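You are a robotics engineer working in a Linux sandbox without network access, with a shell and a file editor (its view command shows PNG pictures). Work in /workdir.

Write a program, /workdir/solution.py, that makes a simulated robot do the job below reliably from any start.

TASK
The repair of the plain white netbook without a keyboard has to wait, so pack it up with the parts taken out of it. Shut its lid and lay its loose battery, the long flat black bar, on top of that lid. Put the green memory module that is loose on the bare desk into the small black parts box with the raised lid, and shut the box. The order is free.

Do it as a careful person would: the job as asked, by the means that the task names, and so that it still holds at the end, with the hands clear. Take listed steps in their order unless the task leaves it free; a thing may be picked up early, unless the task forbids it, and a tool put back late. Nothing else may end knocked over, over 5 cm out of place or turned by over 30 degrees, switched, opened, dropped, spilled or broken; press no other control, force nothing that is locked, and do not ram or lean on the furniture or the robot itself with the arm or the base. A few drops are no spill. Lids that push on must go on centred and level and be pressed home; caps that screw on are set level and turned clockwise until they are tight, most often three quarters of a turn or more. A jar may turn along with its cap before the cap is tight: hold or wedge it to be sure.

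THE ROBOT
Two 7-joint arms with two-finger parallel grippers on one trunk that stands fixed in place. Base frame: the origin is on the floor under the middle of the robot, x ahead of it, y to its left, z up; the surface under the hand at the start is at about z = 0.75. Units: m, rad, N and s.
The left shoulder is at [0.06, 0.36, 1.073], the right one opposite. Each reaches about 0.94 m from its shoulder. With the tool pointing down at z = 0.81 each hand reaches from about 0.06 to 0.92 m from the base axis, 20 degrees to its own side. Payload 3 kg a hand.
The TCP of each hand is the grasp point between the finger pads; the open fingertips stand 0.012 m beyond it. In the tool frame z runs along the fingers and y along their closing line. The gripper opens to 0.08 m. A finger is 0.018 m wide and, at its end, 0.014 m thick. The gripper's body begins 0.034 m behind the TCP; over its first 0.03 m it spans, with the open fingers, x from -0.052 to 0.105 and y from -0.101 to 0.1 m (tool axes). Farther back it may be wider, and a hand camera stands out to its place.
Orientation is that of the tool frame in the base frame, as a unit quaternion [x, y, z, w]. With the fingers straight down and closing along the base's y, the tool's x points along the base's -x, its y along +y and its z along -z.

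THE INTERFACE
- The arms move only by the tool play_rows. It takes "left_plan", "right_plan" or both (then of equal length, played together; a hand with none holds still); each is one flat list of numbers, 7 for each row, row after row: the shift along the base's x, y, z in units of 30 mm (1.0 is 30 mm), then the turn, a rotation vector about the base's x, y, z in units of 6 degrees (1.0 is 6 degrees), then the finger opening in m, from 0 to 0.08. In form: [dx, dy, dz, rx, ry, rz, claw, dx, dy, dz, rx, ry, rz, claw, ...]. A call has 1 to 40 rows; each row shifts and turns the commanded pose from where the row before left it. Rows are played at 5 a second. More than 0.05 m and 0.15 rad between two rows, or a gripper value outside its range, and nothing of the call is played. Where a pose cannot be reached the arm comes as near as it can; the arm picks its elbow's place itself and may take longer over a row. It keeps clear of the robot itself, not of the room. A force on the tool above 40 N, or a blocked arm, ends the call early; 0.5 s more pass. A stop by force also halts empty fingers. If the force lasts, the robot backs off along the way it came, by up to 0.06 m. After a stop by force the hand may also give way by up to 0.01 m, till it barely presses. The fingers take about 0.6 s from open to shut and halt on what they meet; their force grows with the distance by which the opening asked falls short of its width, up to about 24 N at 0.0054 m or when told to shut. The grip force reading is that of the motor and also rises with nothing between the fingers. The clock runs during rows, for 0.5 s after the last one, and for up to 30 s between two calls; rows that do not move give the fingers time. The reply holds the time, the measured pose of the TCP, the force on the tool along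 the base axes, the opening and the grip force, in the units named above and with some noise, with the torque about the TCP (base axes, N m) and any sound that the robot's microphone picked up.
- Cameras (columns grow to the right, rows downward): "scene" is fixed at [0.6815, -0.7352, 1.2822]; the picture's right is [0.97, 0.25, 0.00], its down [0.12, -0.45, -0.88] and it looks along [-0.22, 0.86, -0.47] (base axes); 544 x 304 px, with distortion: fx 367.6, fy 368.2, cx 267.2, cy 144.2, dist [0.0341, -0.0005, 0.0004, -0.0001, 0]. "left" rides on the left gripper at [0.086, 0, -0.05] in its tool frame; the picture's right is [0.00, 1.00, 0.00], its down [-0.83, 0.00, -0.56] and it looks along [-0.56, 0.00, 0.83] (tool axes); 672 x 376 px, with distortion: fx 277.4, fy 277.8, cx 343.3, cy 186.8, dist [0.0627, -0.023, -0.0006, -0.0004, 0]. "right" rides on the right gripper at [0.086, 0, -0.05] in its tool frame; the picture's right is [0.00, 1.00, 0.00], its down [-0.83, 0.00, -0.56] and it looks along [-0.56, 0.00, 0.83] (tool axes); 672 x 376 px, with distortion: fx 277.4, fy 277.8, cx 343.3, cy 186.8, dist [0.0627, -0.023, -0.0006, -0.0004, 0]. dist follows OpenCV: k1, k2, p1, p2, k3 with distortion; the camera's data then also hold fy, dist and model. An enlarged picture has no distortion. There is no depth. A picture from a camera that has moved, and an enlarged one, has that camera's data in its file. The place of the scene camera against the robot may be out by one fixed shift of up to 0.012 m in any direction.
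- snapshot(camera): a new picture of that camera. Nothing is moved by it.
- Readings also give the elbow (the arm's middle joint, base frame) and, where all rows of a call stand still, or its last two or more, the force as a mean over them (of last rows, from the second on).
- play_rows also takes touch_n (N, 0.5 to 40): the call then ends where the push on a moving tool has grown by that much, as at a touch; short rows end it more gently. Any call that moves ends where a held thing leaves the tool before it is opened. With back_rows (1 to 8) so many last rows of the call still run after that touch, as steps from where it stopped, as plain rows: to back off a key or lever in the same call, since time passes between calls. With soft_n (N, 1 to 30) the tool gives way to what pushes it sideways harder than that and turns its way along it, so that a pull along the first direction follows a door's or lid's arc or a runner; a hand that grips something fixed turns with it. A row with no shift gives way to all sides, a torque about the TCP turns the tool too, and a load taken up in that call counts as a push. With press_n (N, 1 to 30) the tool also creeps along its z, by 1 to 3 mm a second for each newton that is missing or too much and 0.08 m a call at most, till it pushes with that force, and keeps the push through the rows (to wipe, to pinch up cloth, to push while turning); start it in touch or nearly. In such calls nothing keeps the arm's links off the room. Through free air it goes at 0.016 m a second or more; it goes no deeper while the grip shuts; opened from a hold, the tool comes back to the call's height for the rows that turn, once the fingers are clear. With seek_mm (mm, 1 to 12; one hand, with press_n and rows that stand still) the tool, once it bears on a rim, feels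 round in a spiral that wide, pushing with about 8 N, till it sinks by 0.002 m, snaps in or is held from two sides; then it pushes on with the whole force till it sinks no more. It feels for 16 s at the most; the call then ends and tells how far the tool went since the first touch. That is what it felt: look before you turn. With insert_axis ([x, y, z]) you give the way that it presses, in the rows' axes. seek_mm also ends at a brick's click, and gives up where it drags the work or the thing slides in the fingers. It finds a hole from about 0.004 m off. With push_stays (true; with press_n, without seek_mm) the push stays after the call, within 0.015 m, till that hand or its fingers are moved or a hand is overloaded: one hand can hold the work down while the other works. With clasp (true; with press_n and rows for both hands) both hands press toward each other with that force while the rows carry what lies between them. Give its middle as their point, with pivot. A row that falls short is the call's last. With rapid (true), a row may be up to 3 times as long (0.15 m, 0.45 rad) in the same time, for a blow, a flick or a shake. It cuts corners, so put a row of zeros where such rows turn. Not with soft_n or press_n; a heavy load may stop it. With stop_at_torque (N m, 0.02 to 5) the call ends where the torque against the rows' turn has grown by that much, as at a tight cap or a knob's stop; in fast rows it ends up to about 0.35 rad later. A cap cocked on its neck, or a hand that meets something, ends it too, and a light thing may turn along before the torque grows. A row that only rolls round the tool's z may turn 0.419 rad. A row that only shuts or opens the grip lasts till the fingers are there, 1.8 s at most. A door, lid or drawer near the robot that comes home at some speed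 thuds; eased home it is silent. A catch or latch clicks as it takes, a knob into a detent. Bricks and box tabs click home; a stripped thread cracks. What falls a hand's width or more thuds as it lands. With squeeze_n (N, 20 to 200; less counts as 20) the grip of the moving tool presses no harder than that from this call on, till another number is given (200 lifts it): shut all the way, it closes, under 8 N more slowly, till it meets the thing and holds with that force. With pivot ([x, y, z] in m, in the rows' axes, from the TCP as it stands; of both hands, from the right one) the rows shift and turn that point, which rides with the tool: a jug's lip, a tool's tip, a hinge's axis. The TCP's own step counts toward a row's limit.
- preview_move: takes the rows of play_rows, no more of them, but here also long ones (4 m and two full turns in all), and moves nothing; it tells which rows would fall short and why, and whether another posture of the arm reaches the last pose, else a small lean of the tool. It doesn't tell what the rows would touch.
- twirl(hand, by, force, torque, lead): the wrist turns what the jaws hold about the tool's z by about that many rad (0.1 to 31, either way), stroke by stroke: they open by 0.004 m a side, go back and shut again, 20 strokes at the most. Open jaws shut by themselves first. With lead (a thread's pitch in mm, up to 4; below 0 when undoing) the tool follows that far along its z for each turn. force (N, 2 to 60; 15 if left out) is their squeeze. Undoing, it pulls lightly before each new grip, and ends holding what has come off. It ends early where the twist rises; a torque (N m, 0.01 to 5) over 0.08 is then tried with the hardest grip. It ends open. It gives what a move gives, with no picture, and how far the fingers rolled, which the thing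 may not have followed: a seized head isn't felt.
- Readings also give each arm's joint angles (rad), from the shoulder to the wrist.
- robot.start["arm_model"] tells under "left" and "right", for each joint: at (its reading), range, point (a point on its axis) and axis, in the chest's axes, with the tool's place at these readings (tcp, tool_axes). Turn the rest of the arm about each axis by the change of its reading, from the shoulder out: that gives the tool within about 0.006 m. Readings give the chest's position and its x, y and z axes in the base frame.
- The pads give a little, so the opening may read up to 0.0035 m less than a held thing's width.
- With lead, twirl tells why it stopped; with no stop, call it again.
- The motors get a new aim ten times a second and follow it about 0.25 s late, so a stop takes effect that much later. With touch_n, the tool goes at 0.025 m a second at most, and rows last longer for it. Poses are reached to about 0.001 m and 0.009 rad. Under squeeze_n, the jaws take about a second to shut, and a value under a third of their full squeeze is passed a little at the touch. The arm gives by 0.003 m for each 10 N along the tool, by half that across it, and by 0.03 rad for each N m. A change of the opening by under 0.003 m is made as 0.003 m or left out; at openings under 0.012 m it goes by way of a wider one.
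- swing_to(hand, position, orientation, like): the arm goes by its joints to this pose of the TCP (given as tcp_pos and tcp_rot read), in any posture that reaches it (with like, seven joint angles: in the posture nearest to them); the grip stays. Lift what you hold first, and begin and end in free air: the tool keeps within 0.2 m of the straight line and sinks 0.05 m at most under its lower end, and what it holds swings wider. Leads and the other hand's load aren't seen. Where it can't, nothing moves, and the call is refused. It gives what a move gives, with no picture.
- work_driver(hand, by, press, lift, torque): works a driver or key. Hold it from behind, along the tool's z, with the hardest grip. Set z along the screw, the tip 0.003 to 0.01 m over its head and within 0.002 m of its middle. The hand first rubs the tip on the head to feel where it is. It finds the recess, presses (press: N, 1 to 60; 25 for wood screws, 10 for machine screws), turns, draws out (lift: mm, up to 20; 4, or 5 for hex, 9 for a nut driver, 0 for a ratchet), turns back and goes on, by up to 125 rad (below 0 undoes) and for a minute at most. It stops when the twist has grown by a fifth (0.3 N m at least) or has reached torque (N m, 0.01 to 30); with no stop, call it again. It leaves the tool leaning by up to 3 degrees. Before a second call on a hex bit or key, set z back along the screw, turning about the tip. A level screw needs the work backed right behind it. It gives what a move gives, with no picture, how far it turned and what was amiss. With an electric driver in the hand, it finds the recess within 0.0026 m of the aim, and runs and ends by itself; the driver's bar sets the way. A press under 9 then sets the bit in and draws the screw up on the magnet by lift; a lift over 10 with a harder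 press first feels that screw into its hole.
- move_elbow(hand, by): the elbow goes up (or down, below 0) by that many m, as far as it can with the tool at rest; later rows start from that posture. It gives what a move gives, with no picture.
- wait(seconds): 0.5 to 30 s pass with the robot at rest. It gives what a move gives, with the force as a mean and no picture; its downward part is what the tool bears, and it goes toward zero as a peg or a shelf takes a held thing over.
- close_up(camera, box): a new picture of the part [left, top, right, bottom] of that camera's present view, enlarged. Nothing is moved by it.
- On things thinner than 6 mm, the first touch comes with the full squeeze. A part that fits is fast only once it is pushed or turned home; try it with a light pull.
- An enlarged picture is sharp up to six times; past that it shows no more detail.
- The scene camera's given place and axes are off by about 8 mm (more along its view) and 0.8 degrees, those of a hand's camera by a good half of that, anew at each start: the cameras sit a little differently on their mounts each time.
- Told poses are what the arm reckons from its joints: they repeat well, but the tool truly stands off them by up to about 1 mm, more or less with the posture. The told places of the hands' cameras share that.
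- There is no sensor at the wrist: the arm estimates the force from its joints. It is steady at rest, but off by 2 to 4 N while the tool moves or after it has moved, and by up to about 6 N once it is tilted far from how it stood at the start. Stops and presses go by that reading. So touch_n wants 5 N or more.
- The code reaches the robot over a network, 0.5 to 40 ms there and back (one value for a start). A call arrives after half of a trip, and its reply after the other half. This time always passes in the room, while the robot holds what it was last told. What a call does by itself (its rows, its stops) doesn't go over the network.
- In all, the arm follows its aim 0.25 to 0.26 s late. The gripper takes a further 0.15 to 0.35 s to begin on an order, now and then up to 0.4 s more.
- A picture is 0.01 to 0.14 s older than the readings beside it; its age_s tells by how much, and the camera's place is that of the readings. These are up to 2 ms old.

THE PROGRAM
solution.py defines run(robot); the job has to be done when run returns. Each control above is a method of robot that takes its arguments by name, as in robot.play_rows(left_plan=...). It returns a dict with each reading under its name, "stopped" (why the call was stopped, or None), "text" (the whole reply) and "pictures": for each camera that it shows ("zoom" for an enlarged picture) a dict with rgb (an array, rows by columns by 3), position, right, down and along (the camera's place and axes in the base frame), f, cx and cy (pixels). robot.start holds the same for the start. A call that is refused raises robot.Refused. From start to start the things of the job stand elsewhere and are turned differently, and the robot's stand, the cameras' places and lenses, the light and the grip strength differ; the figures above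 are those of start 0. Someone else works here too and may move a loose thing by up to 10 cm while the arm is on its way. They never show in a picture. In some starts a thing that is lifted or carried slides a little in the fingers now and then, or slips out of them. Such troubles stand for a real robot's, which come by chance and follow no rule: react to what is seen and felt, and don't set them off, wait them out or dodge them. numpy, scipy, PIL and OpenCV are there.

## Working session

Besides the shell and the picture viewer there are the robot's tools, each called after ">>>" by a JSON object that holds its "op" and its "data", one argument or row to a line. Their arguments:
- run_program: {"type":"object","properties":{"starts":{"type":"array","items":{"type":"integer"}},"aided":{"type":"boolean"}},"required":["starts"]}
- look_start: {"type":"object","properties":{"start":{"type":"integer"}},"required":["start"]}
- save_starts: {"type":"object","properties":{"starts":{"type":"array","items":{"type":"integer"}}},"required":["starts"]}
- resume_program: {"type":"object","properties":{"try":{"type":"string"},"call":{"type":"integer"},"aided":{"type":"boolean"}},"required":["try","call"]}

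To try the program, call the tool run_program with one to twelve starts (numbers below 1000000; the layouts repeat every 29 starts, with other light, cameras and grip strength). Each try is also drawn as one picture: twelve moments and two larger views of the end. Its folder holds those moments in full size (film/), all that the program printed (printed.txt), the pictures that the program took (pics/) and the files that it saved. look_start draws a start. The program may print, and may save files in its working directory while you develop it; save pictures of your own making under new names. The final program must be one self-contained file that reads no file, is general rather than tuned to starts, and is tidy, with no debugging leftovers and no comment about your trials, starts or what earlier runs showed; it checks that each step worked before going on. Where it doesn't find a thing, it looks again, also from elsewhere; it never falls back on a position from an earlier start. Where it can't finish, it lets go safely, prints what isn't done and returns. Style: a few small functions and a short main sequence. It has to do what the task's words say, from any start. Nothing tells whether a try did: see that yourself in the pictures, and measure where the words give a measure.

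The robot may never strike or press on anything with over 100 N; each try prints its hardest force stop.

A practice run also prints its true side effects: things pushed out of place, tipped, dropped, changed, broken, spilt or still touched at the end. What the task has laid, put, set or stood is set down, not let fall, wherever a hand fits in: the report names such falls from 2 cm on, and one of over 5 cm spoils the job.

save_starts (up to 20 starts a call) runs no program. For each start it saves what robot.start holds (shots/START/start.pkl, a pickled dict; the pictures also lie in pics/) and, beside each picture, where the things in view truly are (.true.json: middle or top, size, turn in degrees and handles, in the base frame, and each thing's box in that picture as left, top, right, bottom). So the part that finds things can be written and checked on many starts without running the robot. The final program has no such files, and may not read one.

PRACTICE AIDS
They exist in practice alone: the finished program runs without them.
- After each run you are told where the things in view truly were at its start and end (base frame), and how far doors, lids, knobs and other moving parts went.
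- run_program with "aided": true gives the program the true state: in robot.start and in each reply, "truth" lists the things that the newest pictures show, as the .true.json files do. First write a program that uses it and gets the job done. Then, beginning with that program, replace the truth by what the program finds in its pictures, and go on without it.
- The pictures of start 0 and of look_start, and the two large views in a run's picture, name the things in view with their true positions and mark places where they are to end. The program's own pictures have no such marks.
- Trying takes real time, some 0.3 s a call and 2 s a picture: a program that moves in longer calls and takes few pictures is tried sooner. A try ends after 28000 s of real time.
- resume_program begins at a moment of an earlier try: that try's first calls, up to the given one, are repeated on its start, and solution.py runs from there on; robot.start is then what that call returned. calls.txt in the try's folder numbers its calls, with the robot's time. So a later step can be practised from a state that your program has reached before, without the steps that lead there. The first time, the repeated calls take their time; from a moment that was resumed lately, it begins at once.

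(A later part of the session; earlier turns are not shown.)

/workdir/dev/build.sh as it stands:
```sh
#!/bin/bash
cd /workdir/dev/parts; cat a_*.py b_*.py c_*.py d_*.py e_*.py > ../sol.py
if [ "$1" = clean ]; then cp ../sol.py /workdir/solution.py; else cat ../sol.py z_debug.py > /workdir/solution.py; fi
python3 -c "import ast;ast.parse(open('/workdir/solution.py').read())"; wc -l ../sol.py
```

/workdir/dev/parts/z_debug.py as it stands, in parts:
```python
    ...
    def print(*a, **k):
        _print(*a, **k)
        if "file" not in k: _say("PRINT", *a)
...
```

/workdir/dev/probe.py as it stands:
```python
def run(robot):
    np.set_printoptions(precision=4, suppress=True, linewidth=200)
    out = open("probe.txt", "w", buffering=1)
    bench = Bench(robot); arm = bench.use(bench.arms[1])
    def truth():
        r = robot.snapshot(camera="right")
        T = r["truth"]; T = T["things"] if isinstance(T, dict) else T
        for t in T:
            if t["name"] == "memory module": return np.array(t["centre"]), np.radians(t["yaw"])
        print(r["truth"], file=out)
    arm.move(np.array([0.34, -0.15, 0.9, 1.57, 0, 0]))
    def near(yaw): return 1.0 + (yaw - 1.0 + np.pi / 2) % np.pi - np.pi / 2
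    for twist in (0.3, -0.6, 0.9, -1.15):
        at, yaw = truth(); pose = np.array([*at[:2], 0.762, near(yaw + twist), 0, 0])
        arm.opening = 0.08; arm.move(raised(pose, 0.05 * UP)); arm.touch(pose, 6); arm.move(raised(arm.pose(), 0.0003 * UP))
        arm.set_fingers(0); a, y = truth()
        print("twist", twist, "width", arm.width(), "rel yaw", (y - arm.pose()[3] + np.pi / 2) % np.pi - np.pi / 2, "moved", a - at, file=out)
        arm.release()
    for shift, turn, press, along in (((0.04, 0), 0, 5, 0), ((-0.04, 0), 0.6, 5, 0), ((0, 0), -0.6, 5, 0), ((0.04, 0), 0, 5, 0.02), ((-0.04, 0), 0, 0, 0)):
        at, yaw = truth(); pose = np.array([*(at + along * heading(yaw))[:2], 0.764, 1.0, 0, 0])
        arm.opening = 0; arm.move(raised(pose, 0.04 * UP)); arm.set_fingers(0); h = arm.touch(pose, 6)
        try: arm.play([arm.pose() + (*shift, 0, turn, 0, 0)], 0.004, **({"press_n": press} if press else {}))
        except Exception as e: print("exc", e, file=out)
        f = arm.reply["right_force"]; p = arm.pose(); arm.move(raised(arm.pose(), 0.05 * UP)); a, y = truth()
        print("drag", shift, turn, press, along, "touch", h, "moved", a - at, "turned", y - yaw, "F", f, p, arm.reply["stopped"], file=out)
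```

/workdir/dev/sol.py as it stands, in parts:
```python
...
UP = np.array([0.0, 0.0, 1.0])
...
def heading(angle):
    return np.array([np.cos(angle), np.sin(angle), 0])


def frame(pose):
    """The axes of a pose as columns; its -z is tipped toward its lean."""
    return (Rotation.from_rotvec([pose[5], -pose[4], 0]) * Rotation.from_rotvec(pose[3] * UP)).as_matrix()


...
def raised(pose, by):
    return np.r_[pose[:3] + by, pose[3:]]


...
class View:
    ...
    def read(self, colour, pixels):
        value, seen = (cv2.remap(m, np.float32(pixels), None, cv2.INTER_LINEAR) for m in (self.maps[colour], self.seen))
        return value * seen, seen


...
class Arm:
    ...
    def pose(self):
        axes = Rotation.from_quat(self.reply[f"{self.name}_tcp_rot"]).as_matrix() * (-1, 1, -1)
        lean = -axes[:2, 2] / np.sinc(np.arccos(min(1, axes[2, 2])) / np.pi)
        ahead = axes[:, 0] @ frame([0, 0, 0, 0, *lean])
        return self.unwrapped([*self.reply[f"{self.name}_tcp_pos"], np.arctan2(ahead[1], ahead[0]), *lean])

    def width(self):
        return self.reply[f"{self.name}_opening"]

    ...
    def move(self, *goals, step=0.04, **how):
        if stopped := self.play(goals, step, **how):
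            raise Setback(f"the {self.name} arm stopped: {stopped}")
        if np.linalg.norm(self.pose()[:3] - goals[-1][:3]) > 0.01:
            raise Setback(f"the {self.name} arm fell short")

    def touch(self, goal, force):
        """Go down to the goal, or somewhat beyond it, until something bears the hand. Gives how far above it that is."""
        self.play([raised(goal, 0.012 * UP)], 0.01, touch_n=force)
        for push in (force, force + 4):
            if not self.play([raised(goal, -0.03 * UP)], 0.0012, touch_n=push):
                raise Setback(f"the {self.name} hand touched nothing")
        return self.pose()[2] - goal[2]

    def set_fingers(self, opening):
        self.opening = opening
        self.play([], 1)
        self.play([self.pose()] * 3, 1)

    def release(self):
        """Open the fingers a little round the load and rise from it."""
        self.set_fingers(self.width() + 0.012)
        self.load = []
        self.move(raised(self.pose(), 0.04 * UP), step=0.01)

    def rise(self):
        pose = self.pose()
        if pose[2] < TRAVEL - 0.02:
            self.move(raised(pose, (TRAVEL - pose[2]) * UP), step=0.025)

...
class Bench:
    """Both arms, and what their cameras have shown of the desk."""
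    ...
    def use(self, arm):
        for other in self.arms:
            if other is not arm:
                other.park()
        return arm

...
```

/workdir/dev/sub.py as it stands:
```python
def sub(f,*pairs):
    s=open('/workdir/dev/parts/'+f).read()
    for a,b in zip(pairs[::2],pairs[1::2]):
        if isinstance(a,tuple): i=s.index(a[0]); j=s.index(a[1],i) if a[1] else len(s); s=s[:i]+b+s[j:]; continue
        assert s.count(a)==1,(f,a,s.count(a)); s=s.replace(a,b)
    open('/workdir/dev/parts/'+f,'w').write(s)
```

>>> {"op": "run_program", "data": {
  "starts": [0],
  "aided": true
}}

```text
start 0: the program crashed; ended at 67 s after 49 calls; force stops 0; side effects: open netbook memory is still touched; picture: runs/017_start0/film.png
truly, at the start (base frame, m): plain netbook lid middle [0.448, 0.272, 0.843], turned to 134.3 degrees (shut 0.0, open 115.0); netbook battery middle [0.55, -0.225, 0.759], turned 0.0 degrees; plain netbook middle [0.32, 0.202, 0.761], turned -61.0 degrees; memory module middle [0.34, -0.15, 0.752], turned -90.0 degrees; parts box middle [0.734, -0.015, 0.765], turned 65.0 degrees; parts box lid middle [0.674, 0.013, 0.835], turned to 100.0 degrees (shut 0.0, open 105.0); volume dial middle [0.678, 0.322, 0.869], turned to 60.0 degrees (shut 0.0, open 240.0); mode switch middle [0.705, 0.329, 0.866], slid to 0.0 (shut 0.0, open 0.018); disc lid middle [0.689, 0.232, 0.865], turned to -0.0 degrees (shut 0.0, open 80.0); wire loop middle [0.688, -0.158, 0.752], turned -90.0 degrees; power supply switch middle [0.721, -0.397, 0.837], turned to -12.0 degrees (shut -12.0, open 12.0); cross bit middle [0.58, -0.265, 0.758], turned -90.0 degrees; tuning dial middle [0.678, 0.142, 0.869], turned to 60.0 degrees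 (shut 0.0, open 240.0); stickered netbook lid middle [0.498, -0.032, 0.782], turned to -0.0 degrees (shut 0.0, open 115.0); stickered netbook top cover middle [0.493, -0.033, 0.765], turned -80.0 degrees; play button middle [0.706, 0.144, 0.863], slid to -0.0 (shut 0.0, open 0.002)
truly, at the end (base frame, m): plain netbook lid middle [0.448, 0.272, 0.843], turned to 134.3 degrees (shut 0.0, open 115.0); netbook battery middle [0.55, -0.225, 0.759], turned 0.0 degrees; plain netbook middle [0.32, 0.202, 0.761], turned -61.0 degrees; memory module middle [0.333, -0.138, 0.752], turned -56.0 degrees; parts box middle [0.734, -0.015, 0.765], turned 65.0 degrees; parts box lid middle [0.674, 0.013, 0.835], turned to 100.0 degrees (shut 0.0, open 105.0); screw tin middle [0.393, -0.286, 0.764], turned -90.0 degrees; stickered netbook top cover middle [0.493, -0.033, 0.765], turned -80.0 degrees; stickered netbook middle [0.505, -0.031, 0.762], turned -80.0 degrees; stickered netbook lid middle [0.498, -0.032, 0.782], turned to -0.0 degrees (shut 0.0, open 115.0); plain netbook right touchpad button middle [0.254, 0.143, 0.775], slid to -0.0 (shut 0.0, open 0.001); plain netbook power button middle [0.428, 0.139, 0.776], slid to -0.0 (shut 0.0, open 0.001); precision screwdriver middle [0.58, -0.334, 0.761], turned -90.0 degrees; plain netbook left touchpad button middle [0.235, 0.178, 0.775], slid to -0.0 (shut 0.0, open 0.001); plain netbook top cover middle [0.315, 0.199, 0.765], turned -61.0 degrees; wire loop middle [0.688, -0.158, 0.752], turned -90.0 degrees
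truly, parts that move: plain netbook lid turns from 0 (shut) to 115 (open) degrees: 134.3 at the start, 134.3 to 134.3 on the way, 134.3 at the end; parts box lid turns from 0 (shut) to 105 (open) degrees: 100 at the start, 100 to 100 on the way, 100 at the end; volume dial turns from 0 (shut) to 240 (open) degrees: 60 at the start, 60 to 60 on the way, 60 at the end; mode switch slides from 0 (shut) to 18 (open) mm: 0 at the start, 0 to 0 on the way, 0 at the end; disc lid turns from 0 (shut) to 80 (open) degrees: -0 at the start, -0 to -0 on the way, -0 at the end; power supply switch turns from -12 (shut) to 12 (open) degrees: -12 at the start, -12 to -12 on the way, -12 at the end; tuning dial turns from 0 (shut) to 240 (open) degrees: 60 at the start, 60 to 60 on the way, 60 at the end; stickered netbook lid turns from 0 (shut) to 115 (open) degrees: -0 at the start, -0 to -0 on the way, -0 at the end
Traceback (most recent call last):
  File "solution.py", line 698, in run
    arm.release()
    ~~~~~~~~~~~^^
  File "solution.py", line 358, in release
    self.set_fingers(self.width() + 0.012)
    ~~~~~~~~~~~~~~~~^^^^^^^^^^^^^^^^^^^^^^
  File "solution.py", line 353, in set_fingers
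    self.play([], 1)
    ~~~~~~~~~^^^^^^^
  File "solution.py", line 328, in play
    self.reply = self.robot.play_rows(**{f"{self.name}_plan": np.ravel(rows[first:first + 40]).tolist()}, **how)
                 ~~~~~~~~~~~~~~~~~~~~^^^^^^^^^^^^^^^^^^^^^^^^^^^^^^^^^^^^^^^^^^^^^^^^^^^^^^^^^^^^^^^^^^^^^^^^^^^
Refused: 0.0854 is not a number from 0 to 0.08
```

```bash
cat /workdir/runs/017_start0/probe.txt
```

```text
twist 0.3 width 0.0298 rel yaw -0.001493649551131071 moved [-0.001  0.005  0.   ]
twist -0.6 width 0.0298 rel yaw -0.00011459777237066149 moved [-0.001 -0.002  0.   ]
twist 0.9 width 0.0298 rel yaw -0.008055996853838288 moved [-0.005  0.008  0.001]
twist -1.15 width 0.0734 rel yaw 1.1492342629503853 moved [0.    0.001 0.   ]
```

```bash
cd /workdir/dev; python3 - <<'EOF'
from sub import sub
sub('c_arm.py','self.set_fingers(self.width() + 0.012)','self.set_fingers(min(self.width() + 0.012, 0.08))')
s=open('probe.py').read()
s=s.replace('for twist in (0.3, -0.6, 0.9, -1.15):','for twist, along in ((1.0, 0), (-0.8, 0.012), (0.8, -0.015), (-0.5, 0.018)):').replace('pose = np.array([*at[:2], 0.762,','pose = np.array([*(at + along * heading(yaw))[:2], 0.762,').replace('print("twist", twist,','print("twist", twist, along, "centre in hand", (a - arm.pose()[:3]) @ frame(arm.pose()),')
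open('probe.py','w').write(s)
EOF
./build.sh; cat sol.py probe.py > ../solution.py
```

```text
679 ../sol.py
```

>>> {"op": "run_program", "data": {
  "starts": [0],
  "aided": true
}}

```text
start 0: the program ran to its end; ended at 134 s after 101 calls; force stops 8, the hardest at 40 N; side effects: none; picture: runs/018_start0/film.png
truly, at the start (base frame, m): plain netbook lid middle [0.448, 0.272, 0.843], turned to 134.3 degrees (shut 0.0, open 115.0); netbook battery middle [0.55, -0.225, 0.759], turned 0.0 degrees; plain netbook middle [0.32, 0.202, 0.761], turned -61.0 degrees; memory module middle [0.34, -0.15, 0.752], turned -90.0 degrees; parts box middle [0.734, -0.015, 0.765], turned 65.0 degrees; parts box lid middle [0.674, 0.013, 0.835], turned to 100.0 degrees (shut 0.0, open 105.0); volume dial middle [0.678, 0.322, 0.869], turned to 60.0 degrees (shut 0.0, open 240.0); mode switch middle [0.705, 0.329, 0.866], slid to 0.0 (shut 0.0, open 0.018); disc lid middle [0.689, 0.232, 0.865], turned to -0.0 degrees (shut 0.0, open 80.0); wire loop middle [0.688, -0.158, 0.752], turned -90.0 degrees; power supply switch middle [0.721, -0.397, 0.837], turned to -12.0 degrees (shut -12.0, open 12.0); cross bit middle [0.58, -0.265, 0.758], turned -90.0 degrees; tuning dial middle [0.678, 0.142, 0.869], turned to 60.0 degrees (shut 0.0, open 240.0); stickered netbook lid middle [0.498, -0.032, 0.782], turned to -0.0 degrees (shut 0.0, open 115.0); stickered netbook top cover middle [0.493, -0.033, 0.765], turned -80.0 degrees; play button middle [0.706, 0.144, 0.863], slid to -0.0 (shut 0.0, open 0.002)
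truly, at the end (base frame, m): plain netbook lid middle [0.448, 0.272, 0.843], turned to 134.3 degrees (shut 0.0, open 115.0); netbook battery middle [0.55, -0.225, 0.759], turned 0.0 degrees; plain netbook middle [0.32, 0.202, 0.761], turned -61.0 degrees; memory module middle [0.318, -0.099, 0.752], turned -121.0 degrees; parts box middle [0.734, -0.015, 0.765], turned 65.0 degrees; parts box lid middle [0.674, 0.013, 0.835], turned to 100.0 degrees (shut 0.0, open 105.0); stickered netbook right touchpad button middle [0.409, -0.069, 0.775], slid to -0.0 (shut 0.0, open 0.001); stickered netbook left touchpad button middle [0.402, -0.029, 0.775], slid to -0.0 (shut 0.0, open 0.001); screw tin middle [0.393, -0.286, 0.764], turned -90.0 degrees; stickered netbook top cover middle [0.493, -0.033, 0.765], turned -80.0 degrees; stickered netbook middle [0.505, -0.031, 0.762], turned -80.0 degrees; stickered netbook lid middle [0.498, -0.032, 0.782], turned to -0.0 degrees (shut 0.0, open 115.0); plain netbook right touchpad button middle [0.254, 0.143, 0.775], slid to -0.0 (shut 0.0, open 0.001); plain netbook left touchpad button middle [0.235, 0.178, 0.775], slid to -0.0 (shut 0.0, open 0.001); plain netbook power button middle [0.428, 0.139, 0.776], slid to -0.0 (shut 0.0, open 0.001); plain netbook top cover middle [0.315, 0.199, 0.765], turned -61.0 degrees
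truly, parts that move: plain netbook lid turns from 0 (shut) to 115 (open) degrees: 134.3 at the start, 134.3 to 134.3 on the way, 134.3 at the end; parts box lid turns from 0 (shut) to 105 (open) degrees: 100 at the start, 100 to 100 on the way, 100 at the end; volume dial turns from 0 (shut) to 240 (open) degrees: 60 at the start, 60 to 60 on the way, 60 at the end; mode switch slides from 0 (shut) to 18 (open) mm: 0 at the start, 0 to 0 on the way, 0 at the end; disc lid turns from 0 (shut) to 80 (open) degrees: -0 at the start, -0 to -0 on the way, -0 at the end; power supply switch turns from -12 (shut) to 12 (open) degrees: -12 at the start, -12 to -12 on the way, -12 at the end; tuning dial turns from 0 (shut) to 240 (open) degrees: 60 at the start, 60 to 60 on the way, 60 at the end; stickered netbook lid turns from 0 (shut) to 115 (open) degrees: -0 at the start, -0 to -0 on the way, -0 at the end
```

```bash
cat /workdir/runs/018_start0/probe.txt
```

```text
twist 1.0 0 centre in hand [-0.0802  0.0164 -0.0104] width 0.0 rel yaw -1.1520491058469928 moved [-0.058  0.058  0.   ]
twist -0.8 0.012 centre in hand [ 0.0327  0.0009 -0.0106] width 0.0298 rel yaw 0.014552655644686219 moved [0.025 0.008 0.   ]
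twist 0.8 -0.015 centre in hand [-0.0365  0.002  -0.0103] width 0.0301 rel yaw -0.06652238978713054 moved [ 0.005 -0.027  0.   ]
twist -0.5 0.018 centre in hand [ 0.03    0.0007 -0.0089] width 0.0298 rel yaw 0.009805474455667706 moved [0.015 0.006 0.001]
drag (0.04, 0) 0 5 0 touch 0.0014999999999999458 moved [0.006 0.002 0.   ] turned 0.0 F [1.7, 0.6, -0.7] [ 0.3411 -0.1056  0.7655  0.9989  0.0008  0.0027] None
drag (-0.04, 0) 0.6 5 0 touch 0.0015999999999999348 moved [-0.015  0.004  0.   ] turned 0.1745329251994332 F [-0.9, 1.7, 0.6] [ 0.2926 -0.1025  0.7655  1.6019  0.0029 -0.0028] None
drag (0, 0) -0.6 5 0 touch 0.0015999999999999348 moved [0. 0. 0.] turned -0.017453292519943542 F [1.2, 0.0, 0.9] [ 0.3179 -0.0983  0.7656  0.8513 -0.0008  0.0018] None
drag (0.04, 0) 0 5 0.02 touch 0.0013999999999999568 moved [0. 0. 0.] turned 0.0 F [0.5, -0.8, 0.1] [ 0.3095 -0.1163  0.7656  1.0016 -0.0018 -0.001 ] None
drag (-0.04, 0) 0 0 0 touch 0.0012999999999999678 moved [0. 0. 0.] turned 0.0 F [1.3, 0.5, 1.3] [ 0.2787 -0.0992  0.7649  1.0016  0.      0.    ] None
```

```bash
cd /workdir/dev; python3 - <<'EOF'
s=open('probe.py').read()
i=s.index('    for twist, along in')
s=s[:i]+'''    for shift, turn, press, depth, opening, lean in (((-0.02, 0), 0, 0, 0.002, 0, 0), ((0.02, 0), 0, 0, 0.004, 0, 0), ((-0.02, 0), 0, 12, 0.001, 0, 0), ((0, -0.03), 0, 0, 0.003, 0.02, 0), ((0, 0.03), 0, 0, 0.003, 0, 0.3), ((0, -0.03), 0, 0, 0.003, 0, 0.3), ((0, 0.03), 0.5, 0, 0.003, 0, 0)):
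        at, yaw = truth(); pose = np.array([*at[:2], 0.766 + 0.008 * lean, 0.0, lean, 0])
        arm.opening = opening; arm.move(raised(pose, 0.04 * UP)); arm.set_fingers(opening); h = arm.touch(pose, 6)
        p0 = arm.pose(); rows = [[0, 0, -depth / 0.03 / 2, 0, 0, 0, opening]] * 2 + [[0, 0, 0, 0, 0, 0, opening]] * 3
        r = robot.play_rows(right_plan=np.ravel(rows).tolist()); f0 = r["right_force"]
        rows = [[shift[0] / 0.3, shift[1] / 0.3, 0, 0, 0, np.degrees(turn) / 60, opening]] * 10 + [[0, 0, 0, 0, 0, 0, opening]] * 2
        arm.reply = robot.play_rows(right_plan=np.ravel(rows).tolist(), **({"press_n": press} if press else {}))
        f = arm.reply["right_force"]; p = arm.pose(); st = arm.reply["stopped"]; arm.move(raised(arm.pose(), 0.05 * UP)); a, y = truth()
        print("drag", shift, turn, press, depth, opening, lean, "touch %.4f" % h, "F0", f0, "moved", a - at, "turned %.2f" % (y - yaw), "F", f, "hand", p - p0, st, file=out)
'''
open('probe.py','w').write(s)
EOF
cat sol.py probe.py > ../solution.py
```

```text
(no output)
```

>>> {"op": "run_program", "data": {
  "starts": [0],
  "aided": true
}}

```text
start 0: the program ran to its end; ended at 108 s after 80 calls; force stops 5, the hardest at 40 N; side effects: none; picture: runs/019_start0/film.png
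truly, at the start (base frame, m): plain netbook lid middle [0.448, 0.272, 0.843], turned to 134.3 degrees (shut 0.0, open 115.0); netbook battery middle [0.55, -0.225, 0.759], turned 0.0 degrees; plain netbook middle [0.32, 0.202, 0.761], turned -61.0 degrees; memory module middle [0.34, -0.15, 0.752], turned -90.0 degrees; parts box middle [0.734, -0.015, 0.765], turned 65.0 degrees; parts box lid middle [0.674, 0.013, 0.835], turned to 100.0 degrees (shut 0.0, open 105.0); volume dial middle [0.678, 0.322, 0.869], turned to 60.0 degrees (shut 0.0, open 240.0); mode switch middle [0.705, 0.329, 0.866], slid to 0.0 (shut 0.0, open 0.018); disc lid middle [0.689, 0.232, 0.865], turned to -0.0 degrees (shut 0.0, open 80.0); wire loop middle [0.688, -0.158, 0.752], turned -90.0 degrees; power supply switch middle [0.721, -0.397, 0.837], turned to -12.0 degrees (shut -12.0, open 12.0); cross bit middle [0.58, -0.265, 0.758], turned -90.0 degrees; tuning dial middle [0.678, 0.142, 0.869], turned to 60.0 degrees (shut 0.0, open 240.0); stickered netbook lid middle [0.498, -0.032, 0.782], turned to -0.0 degrees (shut 0.0, open 115.0); stickered netbook top cover middle [0.493, -0.033, 0.765], turned -80.0 degrees; play button middle [0.706, 0.144, 0.863], slid to -0.0 (shut 0.0, open 0.002)
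truly, at the end (base frame, m): plain netbook lid middle [0.448, 0.272, 0.843], turned to 134.3 degrees (shut 0.0, open 115.0); netbook battery middle [0.55, -0.225, 0.759], turned 0.0 degrees; plain netbook middle [0.32, 0.202, 0.761], turned -61.0 degrees; memory module middle [0.358, -0.11, 0.752], turned -89.0 degrees; parts box middle [0.734, -0.015, 0.765], turned 65.0 degrees; parts box lid middle [0.674, 0.013, 0.835], turned to 100.0 degrees (shut 0.0, open 105.0); stickered netbook right touchpad button middle [0.409, -0.069, 0.775], slid to -0.0 (shut 0.0, open 0.001); stickered netbook left touchpad button middle [0.402, -0.029, 0.775], slid to -0.0 (shut 0.0, open 0.001); stickered netbook top cover middle [0.493, -0.033, 0.765], turned -80.0 degrees; stickered netbook middle [0.505, -0.031, 0.762], turned -80.0 degrees; stickered netbook lid middle [0.498, -0.032, 0.782], turned to -0.0 degrees (shut 0.0, open 115.0); screw tin middle [0.393, -0.286, 0.764], turned -90.0 degrees; case screw middle [0.421, -0.295, 0.753], turned -61.0 degrees; plain netbook power button middle [0.428, 0.139, 0.776], slid to -0.0 (shut 0.0, open 0.001); plain netbook top cover middle [0.315, 0.199, 0.765], turned -61.0 degrees; precision screwdriver middle [0.58, -0.334, 0.761], turned -90.0 degrees
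truly, parts that move: plain netbook lid turns from 0 (shut) to 115 (open) degrees: 134.3 at the start, 134.3 to 134.3 on the way, 134.3 at the end; parts box lid turns from 0 (shut) to 105 (open) degrees: 100 at the start, 100 to 100 on the way, 100 at the end; volume dial turns from 0 (shut) to 240 (open) degrees: 60 at the start, 60 to 60 on the way, 60 at the end; mode switch slides from 0 (shut) to 18 (open) mm: 0 at the start, 0 to 0 on the way, 0 at the end; disc lid turns from 0 (shut) to 80 (open) degrees: -0 at the start, -0 to -0 on the way, -0 at the end; power supply switch turns from -12 (shut) to 12 (open) degrees: -12 at the start, -12 to -12 on the way, -12 at the end; tuning dial turns from 0 (shut) to 240 (open) degrees: 60 at the start, 60 to 60 on the way, 60 at the end; stickered netbook lid turns from 0 (shut) to 115 (open) degrees: -0 at the start, -0 to -0 on the way, -0 at the end
```

```bash
cat /workdir/runs/019_start0/probe.txt
```

```text
drag (-0.02, 0) 0 0 0.002 0 0 touch -0.0035 F0 [-0.4, 0.4, 8.0] moved [0.023 0.054 0.   ] turned -0.05 F [5.0, 0.8, 5.3] hand [-0.0174  0.0011 -0.0003  0.      0.004   0.002 ] None
drag (0.02, 0) 0 0 0.004 0 0 touch -0.0006 F0 [1.5, -0.5, 10.1] moved [0.002 0.001 0.   ] turned 0.00 F [0.9, 0.5, 6.0] hand [ 0.0022  0.0002  0.0001  0.      0.004  -0.004 ] stopped in row 3 (right hand): the force on the tool passed its limit at 40 N (the readings are from after the stop); the commanded pose is now the measured one
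drag (-0.02, 0) 0 12 0.001 0 0 touch -0.0005 F0 [-0.6, -0.1, 2.7] moved [-0.013  0.002  0.   ] turned 0.00 F [0.6, 0.2, 0.5] hand [-0.0162  0.0012  0.0002  0.      0.      0.    ] stopped in row 11 (right hand): the force on the tool passed its limit at 40 N (the readings are from after the stop); the commanded pose is now the measured one
drag (0, -0.03) 0 0 0.003 0.02 0 touch -0.0004 F0 [-0.7, -1.2, 8.2] moved [ 0.003 -0.011  0.   ] turned 0.02 F [-2.5, 2.7, 11.4] hand [ 0.0003 -0.0295 -0.0002  0.      0.      0.    ] None
drag (0, 0.03) 0 0 0.003 0 0.3 touch -0.0006 F0 [-1.1, 1.5, 9.5] moved [0.001 0.001 0.   ] turned 0.00 F [-1.9, 2.6, 1.7] hand [ 0.      0.0026  0.      0.     -0.002   0.    ] stopped in row 3 (right hand): the force on the tool passed its limit at 40 N (the readings are from after the stop); the commanded pose is now the measured one
drag (0, -0.03) 0 0 0.003 0 0.3 touch -0.0008 F0 [0.4, -1.1, 10.1] moved [ 0.001 -0.012  0.   ] turned 0.00 F [-0.6, 3.1, 9.2] hand [-0.0006 -0.029  -0.0002 -0.002  -0.      0.0017] None
drag (0, 0.03) 0.5 0 0.003 0 0 touch -0.0006 F0 [0.3, 1.2, 7.8] moved [0.001 0.005 0.   ] turned 0.05 F [0.4, 1.0, -1.1] hand [ 0.001   0.0075  0.0003  0.1201 -0.0018 -0.008 ] stopped in row 4 (right hand): the force on the tool passed its limit at 40 N (the readings are from after the stop); the commanded pose is now the measured one
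```

```bash
cd /workdir/runs; for d in 013_* 016_*; do echo "$d: $(grep -h "touch_n': 6" $d/log.txt | grep "open 0.04[4-7]" | grep stopped | sed 's/.*at \[\([^]]*\)\].*open \([0-9.]*\).*/\1 \2/' | awk '$3>0.79 && $2>0.1 {printf "%s %s %s (%s) | ", $1,$2,$3,$7}') fit: $(grep -h "find battery" $d/log.txt | tail -1 | sed 's/.*\[//' | cut -c1-22)"; done; grep -h -B6 "held thing" 013_start{291,292,295,316}/log.txt | grep "play" | cut -c1-150
```

```text
013_start291: 0.315 0.25 0.807 (0.0459) |  fit:  0.314  0.249  0.789  
013_start292: 0.307 0.215 0.803 (0.0461) |  fit:  0.315  0.198  0.782  
013_start295: 0.318 0.2 0.803 (0.046) |  fit:  0.316  0.199  0.79   
013_start298: 0.367 0.2 0.803 (0.0459) |  fit:  0.366  0.198  0.787  
013_start300: 0.317 0.199 0.803 (0.046) |  fit:  0.316  0.198  0.782  
013_start302: 0.316 0.199 0.803 (0.046) |  fit:  0.315  0.199  0.784  
013_start307: 0.317 0.249 0.809 (0.0459) |  fit:  0.315  0.249  0.789  
013_start308: 0.317 0.202 0.803 (0.046) |  fit:  0.317  0.201  0.772  
013_start310: 0.367 0.249 0.803 (0.0459) |  fit:  0.366  0.248  0.785  
013_start311: 0.43 0.186 0.804 (0.0461) |  fit:  0.419  0.201  0.781  
013_start316: 0.336 0.169 0.803 (0.0459) |  fit:  0.315  0.201  0.783  
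013_start317: 0.326 0.184 0.808 (0.0459) |  fit:  0.316  0.201  0.784  
016_start406: 0.316 0.2 0.803 (0.046) |  fit:  0.315  0.199  0.778  
016_start408: 0.303 0.211 0.804 (0.0459) |  fit:  0.313  0.199  0.782  
016_start414: 0.368 0.2 0.804 (0.0458) |  fit:  0.368  0.2    0.792  
016_start424: 0.317 0.201 0.803 (0.0458) |  fit: 0.316 0.202 0.786 1.71
016_start427: 0.419 0.2 0.803 (0.0458) |  fit:  0.419  0.198  0.787  
016_start433: 0.333 0.168 0.804 (0.0462) |  fit:  0.315  0.196  0.787  
  403 play left t 309.9 {'touch_n': 6} at [ 0.337 -0.089  0.774 -1.562 -0.001  0.001] F [-1.7, -0.5, 0.9] open 0.046 None  
  405 play left t 313.2 {'touch_n': 6} at [ 0.337 -0.09   0.763 -1.562 -0.001  0.001] F [0.1, -0.3, 1.4] open 0.046 stopped in row 14 (left hand): the
  407 play left t 315.8 {} at [ 0.337 -0.09   0.763 -1.562 -0.001  0.001] F [0.4, -0.5, 1.4] open 0.0297 None  
  411 play left t 319.7 {} at [ 0.337 -0.089  0.867 -1.562 -0.001  0.001] F [0.3, -0.6, 0.4] open 0.0297 None  
  417 play left t 324.8 {} at [0.707 0.019 0.907 0.685 0.139 0.058] F [0.2, -1.1, -0.7] open 0.0 stopped in row 24 (left hand): the held thing left th
  508 play right t 379.5 {'touch_n': 6} at [ 0.341 -0.149  0.774  1.576  0.004  0.001] F [-0.5, 0.4, 0.4] open 0.054 None  
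  511 play right t 382.7 {'touch_n': 6} at [ 0.342 -0.149  0.762  1.576  0.    -0.   ] F [-0.6, 0.3, 0.6] open 0.054 stopped in row 13 (right hand): t
  513 play right t 385.4 {} at [ 0.341 -0.149  0.763  1.576  0.004  0.001] F [-1.1, 0.5, 0.5] open 0.0299 None  
  517 play right t 389.3 {} at [ 0.341 -0.149  0.865  1.576  0.004  0.001] F [-0.5, 0.6, -0.9] open 0.0299 None  
  523 play right t 395.0 {} at [ 0.749 -0.084  0.924  3.43   0.106 -0.132] F [0.6, 1.2, -2.2] open 0.0 stopped in row 27 (right hand): the held thing 
  407 play right t 311.5 {} at [ 0.344 -0.15   0.869  1.574  0.003  0.003] F [1.7, 1.1, -0.4] open 0.0297 None  
  411 play right t 315.9 {} at [ 0.735 -0.016  0.908  0.37   0.138  0.103] F [0.4, 1.9, -0.8] open 0.0297 None  
  425 play right t 322.1 {'touch_n': 6} at [ 0.735 -0.016  0.808  0.37   0.136  0.113] F [-0.7, 0.9, -0.7] open 0.0 stopped in row 11 (right hand): th
  585 play left t 460.8 {'touch_n': 6} at [ 0.718 -0.022  0.786  0.194  0.     0.   ] F [-0.3, -1.1, 1.3] open 0.0455 None  
  588 play left t 465.0 {'touch_n': 6} at [ 0.718 -0.023  0.771  0.194  0.     0.   ] F [-1.2, -1.4, 2.0] open 0.0455 stopped in row 19 (left hand): t
  592 play left t 467.6 {} at [ 0.718 -0.022  0.771  0.188  0.002  0.   ] F [0.7, -1.0, 1.0] open 0.0297 None  
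  597 play left t 472.0 {} at [ 0.717 -0.023  0.912  0.188  0.002  0.   ] F [0.3, -1.4, 1.1] open 0.0297 None  
  599 play left t 473.5 {} at [ 0.719 -0.022  0.914  0.255 -0.023  0.009] F [-1.1, -1.3, 0.7] open 0.0198 stopped in row 6 (left hand): the held thing
  225 play right t 167.6 {'touch_n': 6} at [ 0.55  -0.231  0.773  0.002  0.004 -0.002] F [0.6, 0.2, 1.4] open 0.062 None  
  227 play right t 170.9 {'touch_n': 6} at [ 0.551 -0.231  0.762  0.002  0.004 -0.002] F [-2.1, 0.9, 0.4] open 0.062 stopped in row 14 (right hand): t
  229 play right t 173.5 {} at [ 0.551 -0.231  0.765  0.002  0.006 -0.002] F [-2.0, 1.6, 1.1] open 0.0459 None  
  231 play right t 176.0 {} at [ 0.55  -0.232  0.81   0.002  0.     0.   ] F [-0.4, -0.3, 0.0] open 0.0212 stopped in row 4 (right hand): the held thi
  447 play right t 357.6 {'touch_n': 6} at [ 0.533 -0.236  0.774 -0.008 -0.006  0.   ] F [-0.7, 0.6, 0.9] open 0.0698 None  
  448 play right t 360.9 {'touch_n': 6} at [ 0.533 -0.237  0.762 -0.008 -0.006  0.   ] F [0.7, 0.7, 1.5] open 0.0698 stopped in row 14 (right hand): t
  450 play right t 363.4 {} at [ 0.533 -0.237  0.765 -0.008  0.004 -0.   ] F [-1.1, 2.2, -0.7] open 0.0459 None  
  454 play right t 366.2 {} at [ 0.532 -0.237  0.82  -0.01  -0.    -0.004] F [0.8, 1.9, 1.5] open 0.0 stopped in row 5 (right hand): the held thing le
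  832 play right t 691.0 {'touch_n': 6} at [ 0.341 -0.171  0.774  1.574  0.001 -0.001] F [0.8, 1.6, 2.3] open 0.0539 None  
  834 play right t 694.1 {'touch_n': 6} at [ 0.341 -0.171  0.762  1.574  0.    -0.003] F [1.5, 2.6, 2.2] open 0.0539 stopped in row 13 (right hand): t
  836 play right t 696.6 {} at [ 0.341 -0.171  0.762  1.574  0.    -0.003] F [1.5, 2.6, 2.1] open 0.0298 None  
  840 play right t 700.5 {} at [ 0.341 -0.171  0.868  1.574  0.    -0.003] F [-0.7, 1.0, -1.1] open 0.0298 None  
  844 play right t 705.5 {} at [ 0.701 -0.072  0.907 -0.153  0.161  0.038] F [0.5, 1.0, -0.3] open 0.0 stopped in row 23 (right hand): the held thing 
```

```bash
cd /workdir/dev; cat > probe.py <<'EOF'

def run(robot):
    np.set_printoptions(precision=4, suppress=True, linewidth=200)
    out = open("probe.txt", "w", buffering=1)
    bench = Bench(robot); arm = bench.use(bench.arms[1])
    def truth(name):
        r = robot.snapshot(camera="right")
        T = r["truth"]; T = T["things"] if isinstance(T, dict) else T
        for t in T:
            if t["name"] == name: return np.array(t["centre"]), np.radians(t["yaw"]), t["tilt"]
    for name, spot, half, way in (("netbook battery", (0.58, -0.22), 0.035, (-0.035, 0.0)), ("memory module", (0.37, -0.15), 0.027, (0.04, -0.015))):
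        arm.rise(); arm.opening = 0.08; arm.move(np.array([*spot, 0.98, 0.5, 0, 0]))
        for attempt in range(3):
            at, yaw, _ = truth(name); yaw = (yaw + 1) % np.pi - 1
            pose = np.array([*at[:2], 0.762, yaw, 0, 0])
            arm.opening = 2 * half; arm.move(raised(pose, 0.1 * UP)); at2, _, _ = truth(name)
            if np.linalg.norm(at2 - at) > 0.003: continue
            arm.touch(pose, 6); arm.move(raised(arm.pose(), (0.003 if half > 0.03 else 0.0003) * UP)); arm.set_fingers(0)
            if arm.width() > 0.02: break
        t0, p0 = arm.reply["t"], arm.pose()
        try:
            for k in [0, 0, 1, 2, 3, 4, 3, 2, 1, 0, 1, 2, 3, 4, 3, 2, 1, 0]:
                a, y, tilt = truth(name)
                print(name, "t %.1f" % (arm.reply["t"] - t0), k, "in hand", (a - arm.pose()[:3]) @ frame(arm.pose()), "tilt", tilt, file=out)
                arm.move(raised(p0, np.array([*(k * np.array(way)), 0.065])), step=0.03)
            arm.touch(p0, 6); arm.release()
        except Setback as e: print(e, arm.reply["t"] - t0, file=out)
    arm.rise()
EOF
cat sol.py probe.py > ../solution.py
```

```text
(no output)
```

>>> {"op": "run_program", "data": {
  "starts": [291,292,295],
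  "aided": true
}}

```text
start 291: the program ran to its end; ended at 91 s after 100 calls; force stops 0; side effects: open netbook memory was dropped, not set down; memory module was let fall 6 cm into its place; picture: runs/020_start291/film.png
truly, at the start (base frame, m): plain netbook lid middle [0.448, 0.322, 0.843], turned to 134.3 degrees (shut 0.0, open 115.0); netbook battery middle [0.55, -0.175, 0.759], turned 0.0 degrees; plain netbook middle [0.32, 0.252, 0.761], turned -61.0 degrees; memory module middle [0.34, -0.1, 0.752], turned -90.0 degrees; parts box middle [0.811, 0.061, 0.768], turned 3.0 degrees; parts box lid middle [0.804, 0.127, 0.838], turned to 100.0 degrees (shut 0.0, open 105.0); volume dial middle [0.678, 0.372, 0.869], turned to 60.0 degrees (shut 0.0, open 240.0); disc lid middle [0.689, 0.282, 0.865], turned to -0.0 degrees (shut 0.0, open 80.0); mode switch middle [0.705, 0.379, 0.866], slid to 0.0 (shut 0.0, open 0.018); tuning dial middle [0.678, 0.192, 0.869], turned to 60.0 degrees (shut 0.0, open 240.0); play button middle [0.706, 0.194, 0.863], slid to -0.0 (shut 0.0, open 0.002); cd radio middle [0.682, 0.282, 0.806], turned -90.0 degrees; cross bit middle [0.58, -0.215, 0.758], turned -90.0 degrees; carrying handle middle [0.754, 0.282, 0.85], turned to -0.0 degrees (shut 0.0, open 90.0); power supply switch middle [0.721, -0.347, 0.837], turned to -12.0 degrees (shut -12.0, open 12.0); precision screwdriver middle [0.58, -0.284, 0.761], turned -90.0 degrees
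truly, at the end (base frame, m): plain netbook lid middle [0.448, 0.322, 0.843], turned to 134.3 degrees (shut 0.0, open 115.0); netbook battery middle [0.551, -0.174, 0.759], turned 0.0 degrees; plain netbook middle [0.32, 0.252, 0.761], turned -61.0 degrees; memory module middle [0.392, -0.118, 0.752], turned -88.0 degrees; parts box middle [0.811, 0.061, 0.768], turned 3.0 degrees; parts box lid middle [0.804, 0.127, 0.838], turned to 100.0 degrees (shut 0.0, open 105.0); stickered netbook right touchpad button middle [0.409, -0.019, 0.775], slid to -0.0 (shut 0.0, open 0.001); stickered netbook left touchpad button middle [0.402, 0.021, 0.775], slid to -0.0 (shut 0.0, open 0.001); screw tin middle [0.393, -0.236, 0.764], turned -90.0 degrees; stickered netbook lid middle [0.498, 0.018, 0.782], turned to -0.0 degrees (shut 0.0, open 115.0); stickered netbook top cover middle [0.493, 0.017, 0.765], turned -80.0 degrees; stickered netbook middle [0.505, 0.019, 0.762], turned -80.0 degrees; precision screwdriver middle [0.58, -0.284, 0.761], turned -90.0 degrees; plain netbook power button middle [0.428, 0.189, 0.776], slid to -0.0 (shut 0.0, open 0.001); wire loop middle [0.688, -0.108, 0.752], turned -90.0 degrees; plain netbook right touchpad button middle [0.254, 0.193, 0.775], slid to -0.0 (shut 0.0, open 0.001)
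truly, parts that move: plain netbook lid turns from 0 (shut) to 115 (open) degrees: 134.3 at the start, 134.3 to 134.3 on the way, 134.3 at the end; parts box lid turns from 0 (shut) to 105 (open) degrees: 100 at the start, 100 to 100 on the way, 100 at the end; volume dial turns from 0 (shut) to 240 (open) degrees: 60 at the start, 60 to 60 on the way, 60 at the end; disc lid turns from 0 (shut) to 80 (open) degrees: -0 at the start, -0 to -0 on the way, -0 at the end; mode switch slides from 0 (shut) to 18 (open) mm: 0 at the start, 0 to 0 on the way, 0 at the end; tuning dial turns from 0 (shut) to 240 (open) degrees: 60 at the start, 60 to 60 on the way, 60 at the end; play button slides from 0 (shut) to 2 (open) mm: -0 at the start, -0 to -0 on the way, -0 at the end; carrying handle turns from 0 (shut) to 90 (open) degrees: -0 at the start, -0 to -0 on the way, -0 at the end

start 292: the program ran to its end; ended at 61 s after 60 calls; force stops 0; side effects: open netbook memory was dropped, not set down; memory module was let fall 6 cm into its place; picture: runs/020_start292/film.png
truly, at the start (base frame, m): plain netbook lid middle [0.448, 0.272, 0.843], turned to 134.3 degrees (shut 0.0, open 115.0); netbook battery middle [0.55, -0.225, 0.759], turned 0.0 degrees; plain netbook middle [0.32, 0.202, 0.761], turned -61.0 degrees; memory module middle [0.34, -0.15, 0.752], turned -90.0 degrees; parts box middle [0.803, -0.073, 0.768], turned 138.0 degrees; parts box lid middle [0.752, -0.129, 0.832], turned to 104.5 degrees (shut 0.0, open 105.0); volume dial middle [0.678, 0.322, 0.869], turned to 60.0 degrees (shut 0.0, open 240.0); mode switch middle [0.705, 0.329, 0.866], slid to 0.0 (shut 0.0, open 0.018); disc lid middle [0.689,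 0.232, 0.865], turned to -0.0 degrees (shut 0.0, open 80.0); carrying handle middle [0.754, 0.232, 0.85], turned to -0.0 degrees (shut 0.0, open 90.0); tuning dial middle [0.678, 0.142, 0.869], turned to 60.0 degrees (shut 0.0, open 240.0); cd radio middle [0.682, 0.232, 0.806], turned -90.0 degrees; play button middle [0.706, 0.144, 0.863], slid to -0.0 (shut 0.0, open 0.002); screw tin middle [0.393, -0.285, 0.764], turned -90.0 degrees; stickered netbook lid middle [0.498, -0.032, 0.782], turned to -0.0 degrees (shut 0.0, open 115.0); rubber pad middle [0.405, -0.314, 0.753], turned -5.0 degrees
truly, at the end (base frame, m): plain netbook lid middle [0.448, 0.272, 0.843], turned to 134.3 degrees (shut 0.0, open 115.0); netbook battery middle [0.551, -0.221, 0.759], turned 6.0 degrees; plain netbook middle [0.32, 0.202, 0.761], turned -61.0 degrees; memory module middle [0.38, -0.165, 0.752], turned -90.0 degrees; parts box middle [0.803, -0.073, 0.768], turned 138.0 degrees; parts box lid middle [0.752, -0.129, 0.832], turned to 104.5 degrees (shut 0.0, open 105.0); stickered netbook right touchpad button middle [0.409, -0.068, 0.775], slid to -0.0 (shut 0.0, open 0.001); stickered netbook left touchpad button middle [0.402, -0.029, 0.775], slid to -0.0 (shut 0.0, open 0.001); screw tin middle [0.393, -0.285, 0.764], turned -90.0 degrees; stickered netbook lid middle [0.498, -0.032, 0.782], turned to -0.0 degrees (shut 0.0, open 115.0); stickered netbook top cover middle [0.493, -0.033, 0.765], turned -80.0 degrees; stickered netbook middle [0.505, -0.031, 0.762], turned -80.0 degrees; cross bit middle [0.58, -0.265, 0.758], turned -90.0 degrees; precision screwdriver middle [0.58, -0.334, 0.761], turned -90.0 degrees; dusting brush middle [0.368, -0.481, 0.756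], turned 23.0 degrees; wire loop middle [0.688, -0.158, 0.752], turned -90.0 degrees
truly, parts that move: plain netbook lid turns from 0 (shut) to 115 (open) degrees: 134.3 at the start, 134.3 to 134.3 on the way, 134.3 at the end; parts box lid turns from 0 (shut) to 105 (open) degrees: 104.5 at the start, 104.5 to 104.5 on the way, 104.5 at the end; volume dial turns from 0 (shut) to 240 (open) degrees: 60 at the start, 60 to 60 on the way, 60 at the end; mode switch slides from 0 (shut) to 18 (open) mm: 0 at the start, 0 to 0 on the way, 0 at the end; disc lid turns from 0 (shut) to 80 (open) degrees: -0 at the start, -0 to -0 on the way, -0 at the end; carrying handle turns from 0 (shut) to 90 (open) degrees: -0 at the start, -0 to -0 on the way, -0 at the end; tuning dial turns from 0 (shut) to 240 (open) degrees: 60 at the start, 60 to 60 on the way, 60 at the end; play button slides from 0 (shut) to 2 (open) mm: -0 at the start, -0 to -0 on the way, -0 at the end

start 295: the program ran to its end; ended at 74 s after 68 calls; force stops 0; side effects: none; picture: runs/020_start295/film.png
truly, at the start (base frame, m): plain netbook lid middle [0.448, 0.272, 0.843], turned to 134.3 degrees (shut 0.0, open 115.0); netbook battery middle [0.55, -0.225, 0.759], turned 0.0 degrees; plain netbook middle [0.32, 0.202, 0.761], turned -61.0 degrees; memory module middle [0.34, -0.15, 0.752], turned -90.0 degrees; parts box middle [0.738, -0.014, 0.765], turned -67.0 degrees; parts box lid middle [0.799, 0.012, 0.835], turned to 100.0 degrees (shut 0.0, open 105.0); volume dial middle [0.678, 0.322, 0.869], turned to 60.0 degrees (shut 0.0, open 240.0); disc lid middle [0.689, 0.232, 0.865], turned to -0.0 degrees (shut 0.0, open 80.0); mode switch middle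 [0.705, 0.329, 0.866], slid to 0.0 (shut 0.0, open 0.018); tuning dial middle [0.678, 0.142, 0.869], turned to 60.0 degrees (shut 0.0, open 240.0); play button middle [0.706, 0.144, 0.863], slid to -0.0 (shut 0.0, open 0.002); carrying handle middle [0.754, 0.232, 0.85], turned to -0.0 degrees (shut 0.0, open 90.0); cd radio middle [0.682, 0.232, 0.806], turned -90.0 degrees; stickered netbook lid middle [0.498, -0.032, 0.782], turned to -0.0 degrees (shut 0.0, open 115.0); stickered netbook top cover middle [0.493, -0.033, 0.765], turned -80.0 degrees; stickered netbook middle [0.505, -0.031, 0.762], turned -80.0 degrees
truly, at the end (base frame, m): plain netbook lid middle [0.448, 0.272, 0.843], turned to 134.3 degrees (shut 0.0, open 115.0); netbook battery middle [0.55, -0.225, 0.759], turned -1.0 degrees; plain netbook middle [0.32, 0.202, 0.761], turned -61.0 degrees; memory module middle [0.341, -0.15, 0.752], turned -90.0 degrees; parts box middle [0.738, -0.014, 0.765], turned -67.0 degrees; parts box lid middle [0.799, 0.012, 0.835], turned to 100.0 degrees (shut 0.0, open 105.0); stickered netbook right touchpad button middle [0.409, -0.069, 0.775], slid to -0.0 (shut 0.0, open 0.001); stickered netbook left touchpad button middle [0.402, -0.029, 0.775], slid to -0.0 (shut 0.0, open 0.001); screw tin middle [0.393, -0.286, 0.764], turned -90.0 degrees; stickered netbook lid middle [0.498, -0.032, 0.782], turned to -0.0 degrees (shut 0.0, open 115.0); stickered netbook top cover middle [0.493, -0.033, 0.765], turned -80.0 degrees; stickered netbook middle [0.505, -0.031, 0.762], turned -80.0 degrees; plain netbook right touchpad button middle [0.254, 0.143, 0.775], slid to -0.0 (shut 0.0, open 0.001); precision screwdriver middle [0.58, -0.334, 0.761], turned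 -90.0 degrees; plain netbook left touchpad button middle [0.235, 0.178, 0.775], slid to -0.0 (shut 0.0, open 0.001); plain netbook top cover middle [0.315, 0.199, 0.765], turned -61.0 degrees
truly, parts that move: plain netbook lid turns from 0 (shut) to 115 (open) degrees: 134.3 at the start, 134.3 to 134.3 on the way, 134.3 at the end; parts box lid turns from 0 (shut) to 105 (open) degrees: 100 at the start, 100 to 100 on the way, 100 at the end; volume dial turns from 0 (shut) to 240 (open) degrees: 60 at the start, 60 to 60 on the way, 60 at the end; disc lid turns from 0 (shut) to 80 (open) degrees: -0 at the start, -0 to -0 on the way, -0 at the end; mode switch slides from 0 (shut) to 18 (open) mm: 0 at the start, 0 to 0 on the way, 0 at the end; tuning dial turns from 0 (shut) to 240 (open) degrees: 60 at the start, 60 to 60 on the way, 60 at the end; play button slides from 0 (shut) to 2 (open) mm: -0 at the start, -0 to -0 on the way, -0 at the end; carrying handle turns from 0 (shut) to 90 (open) degrees: -0 at the start, -0 to -0 on the way, -0 at the end
```

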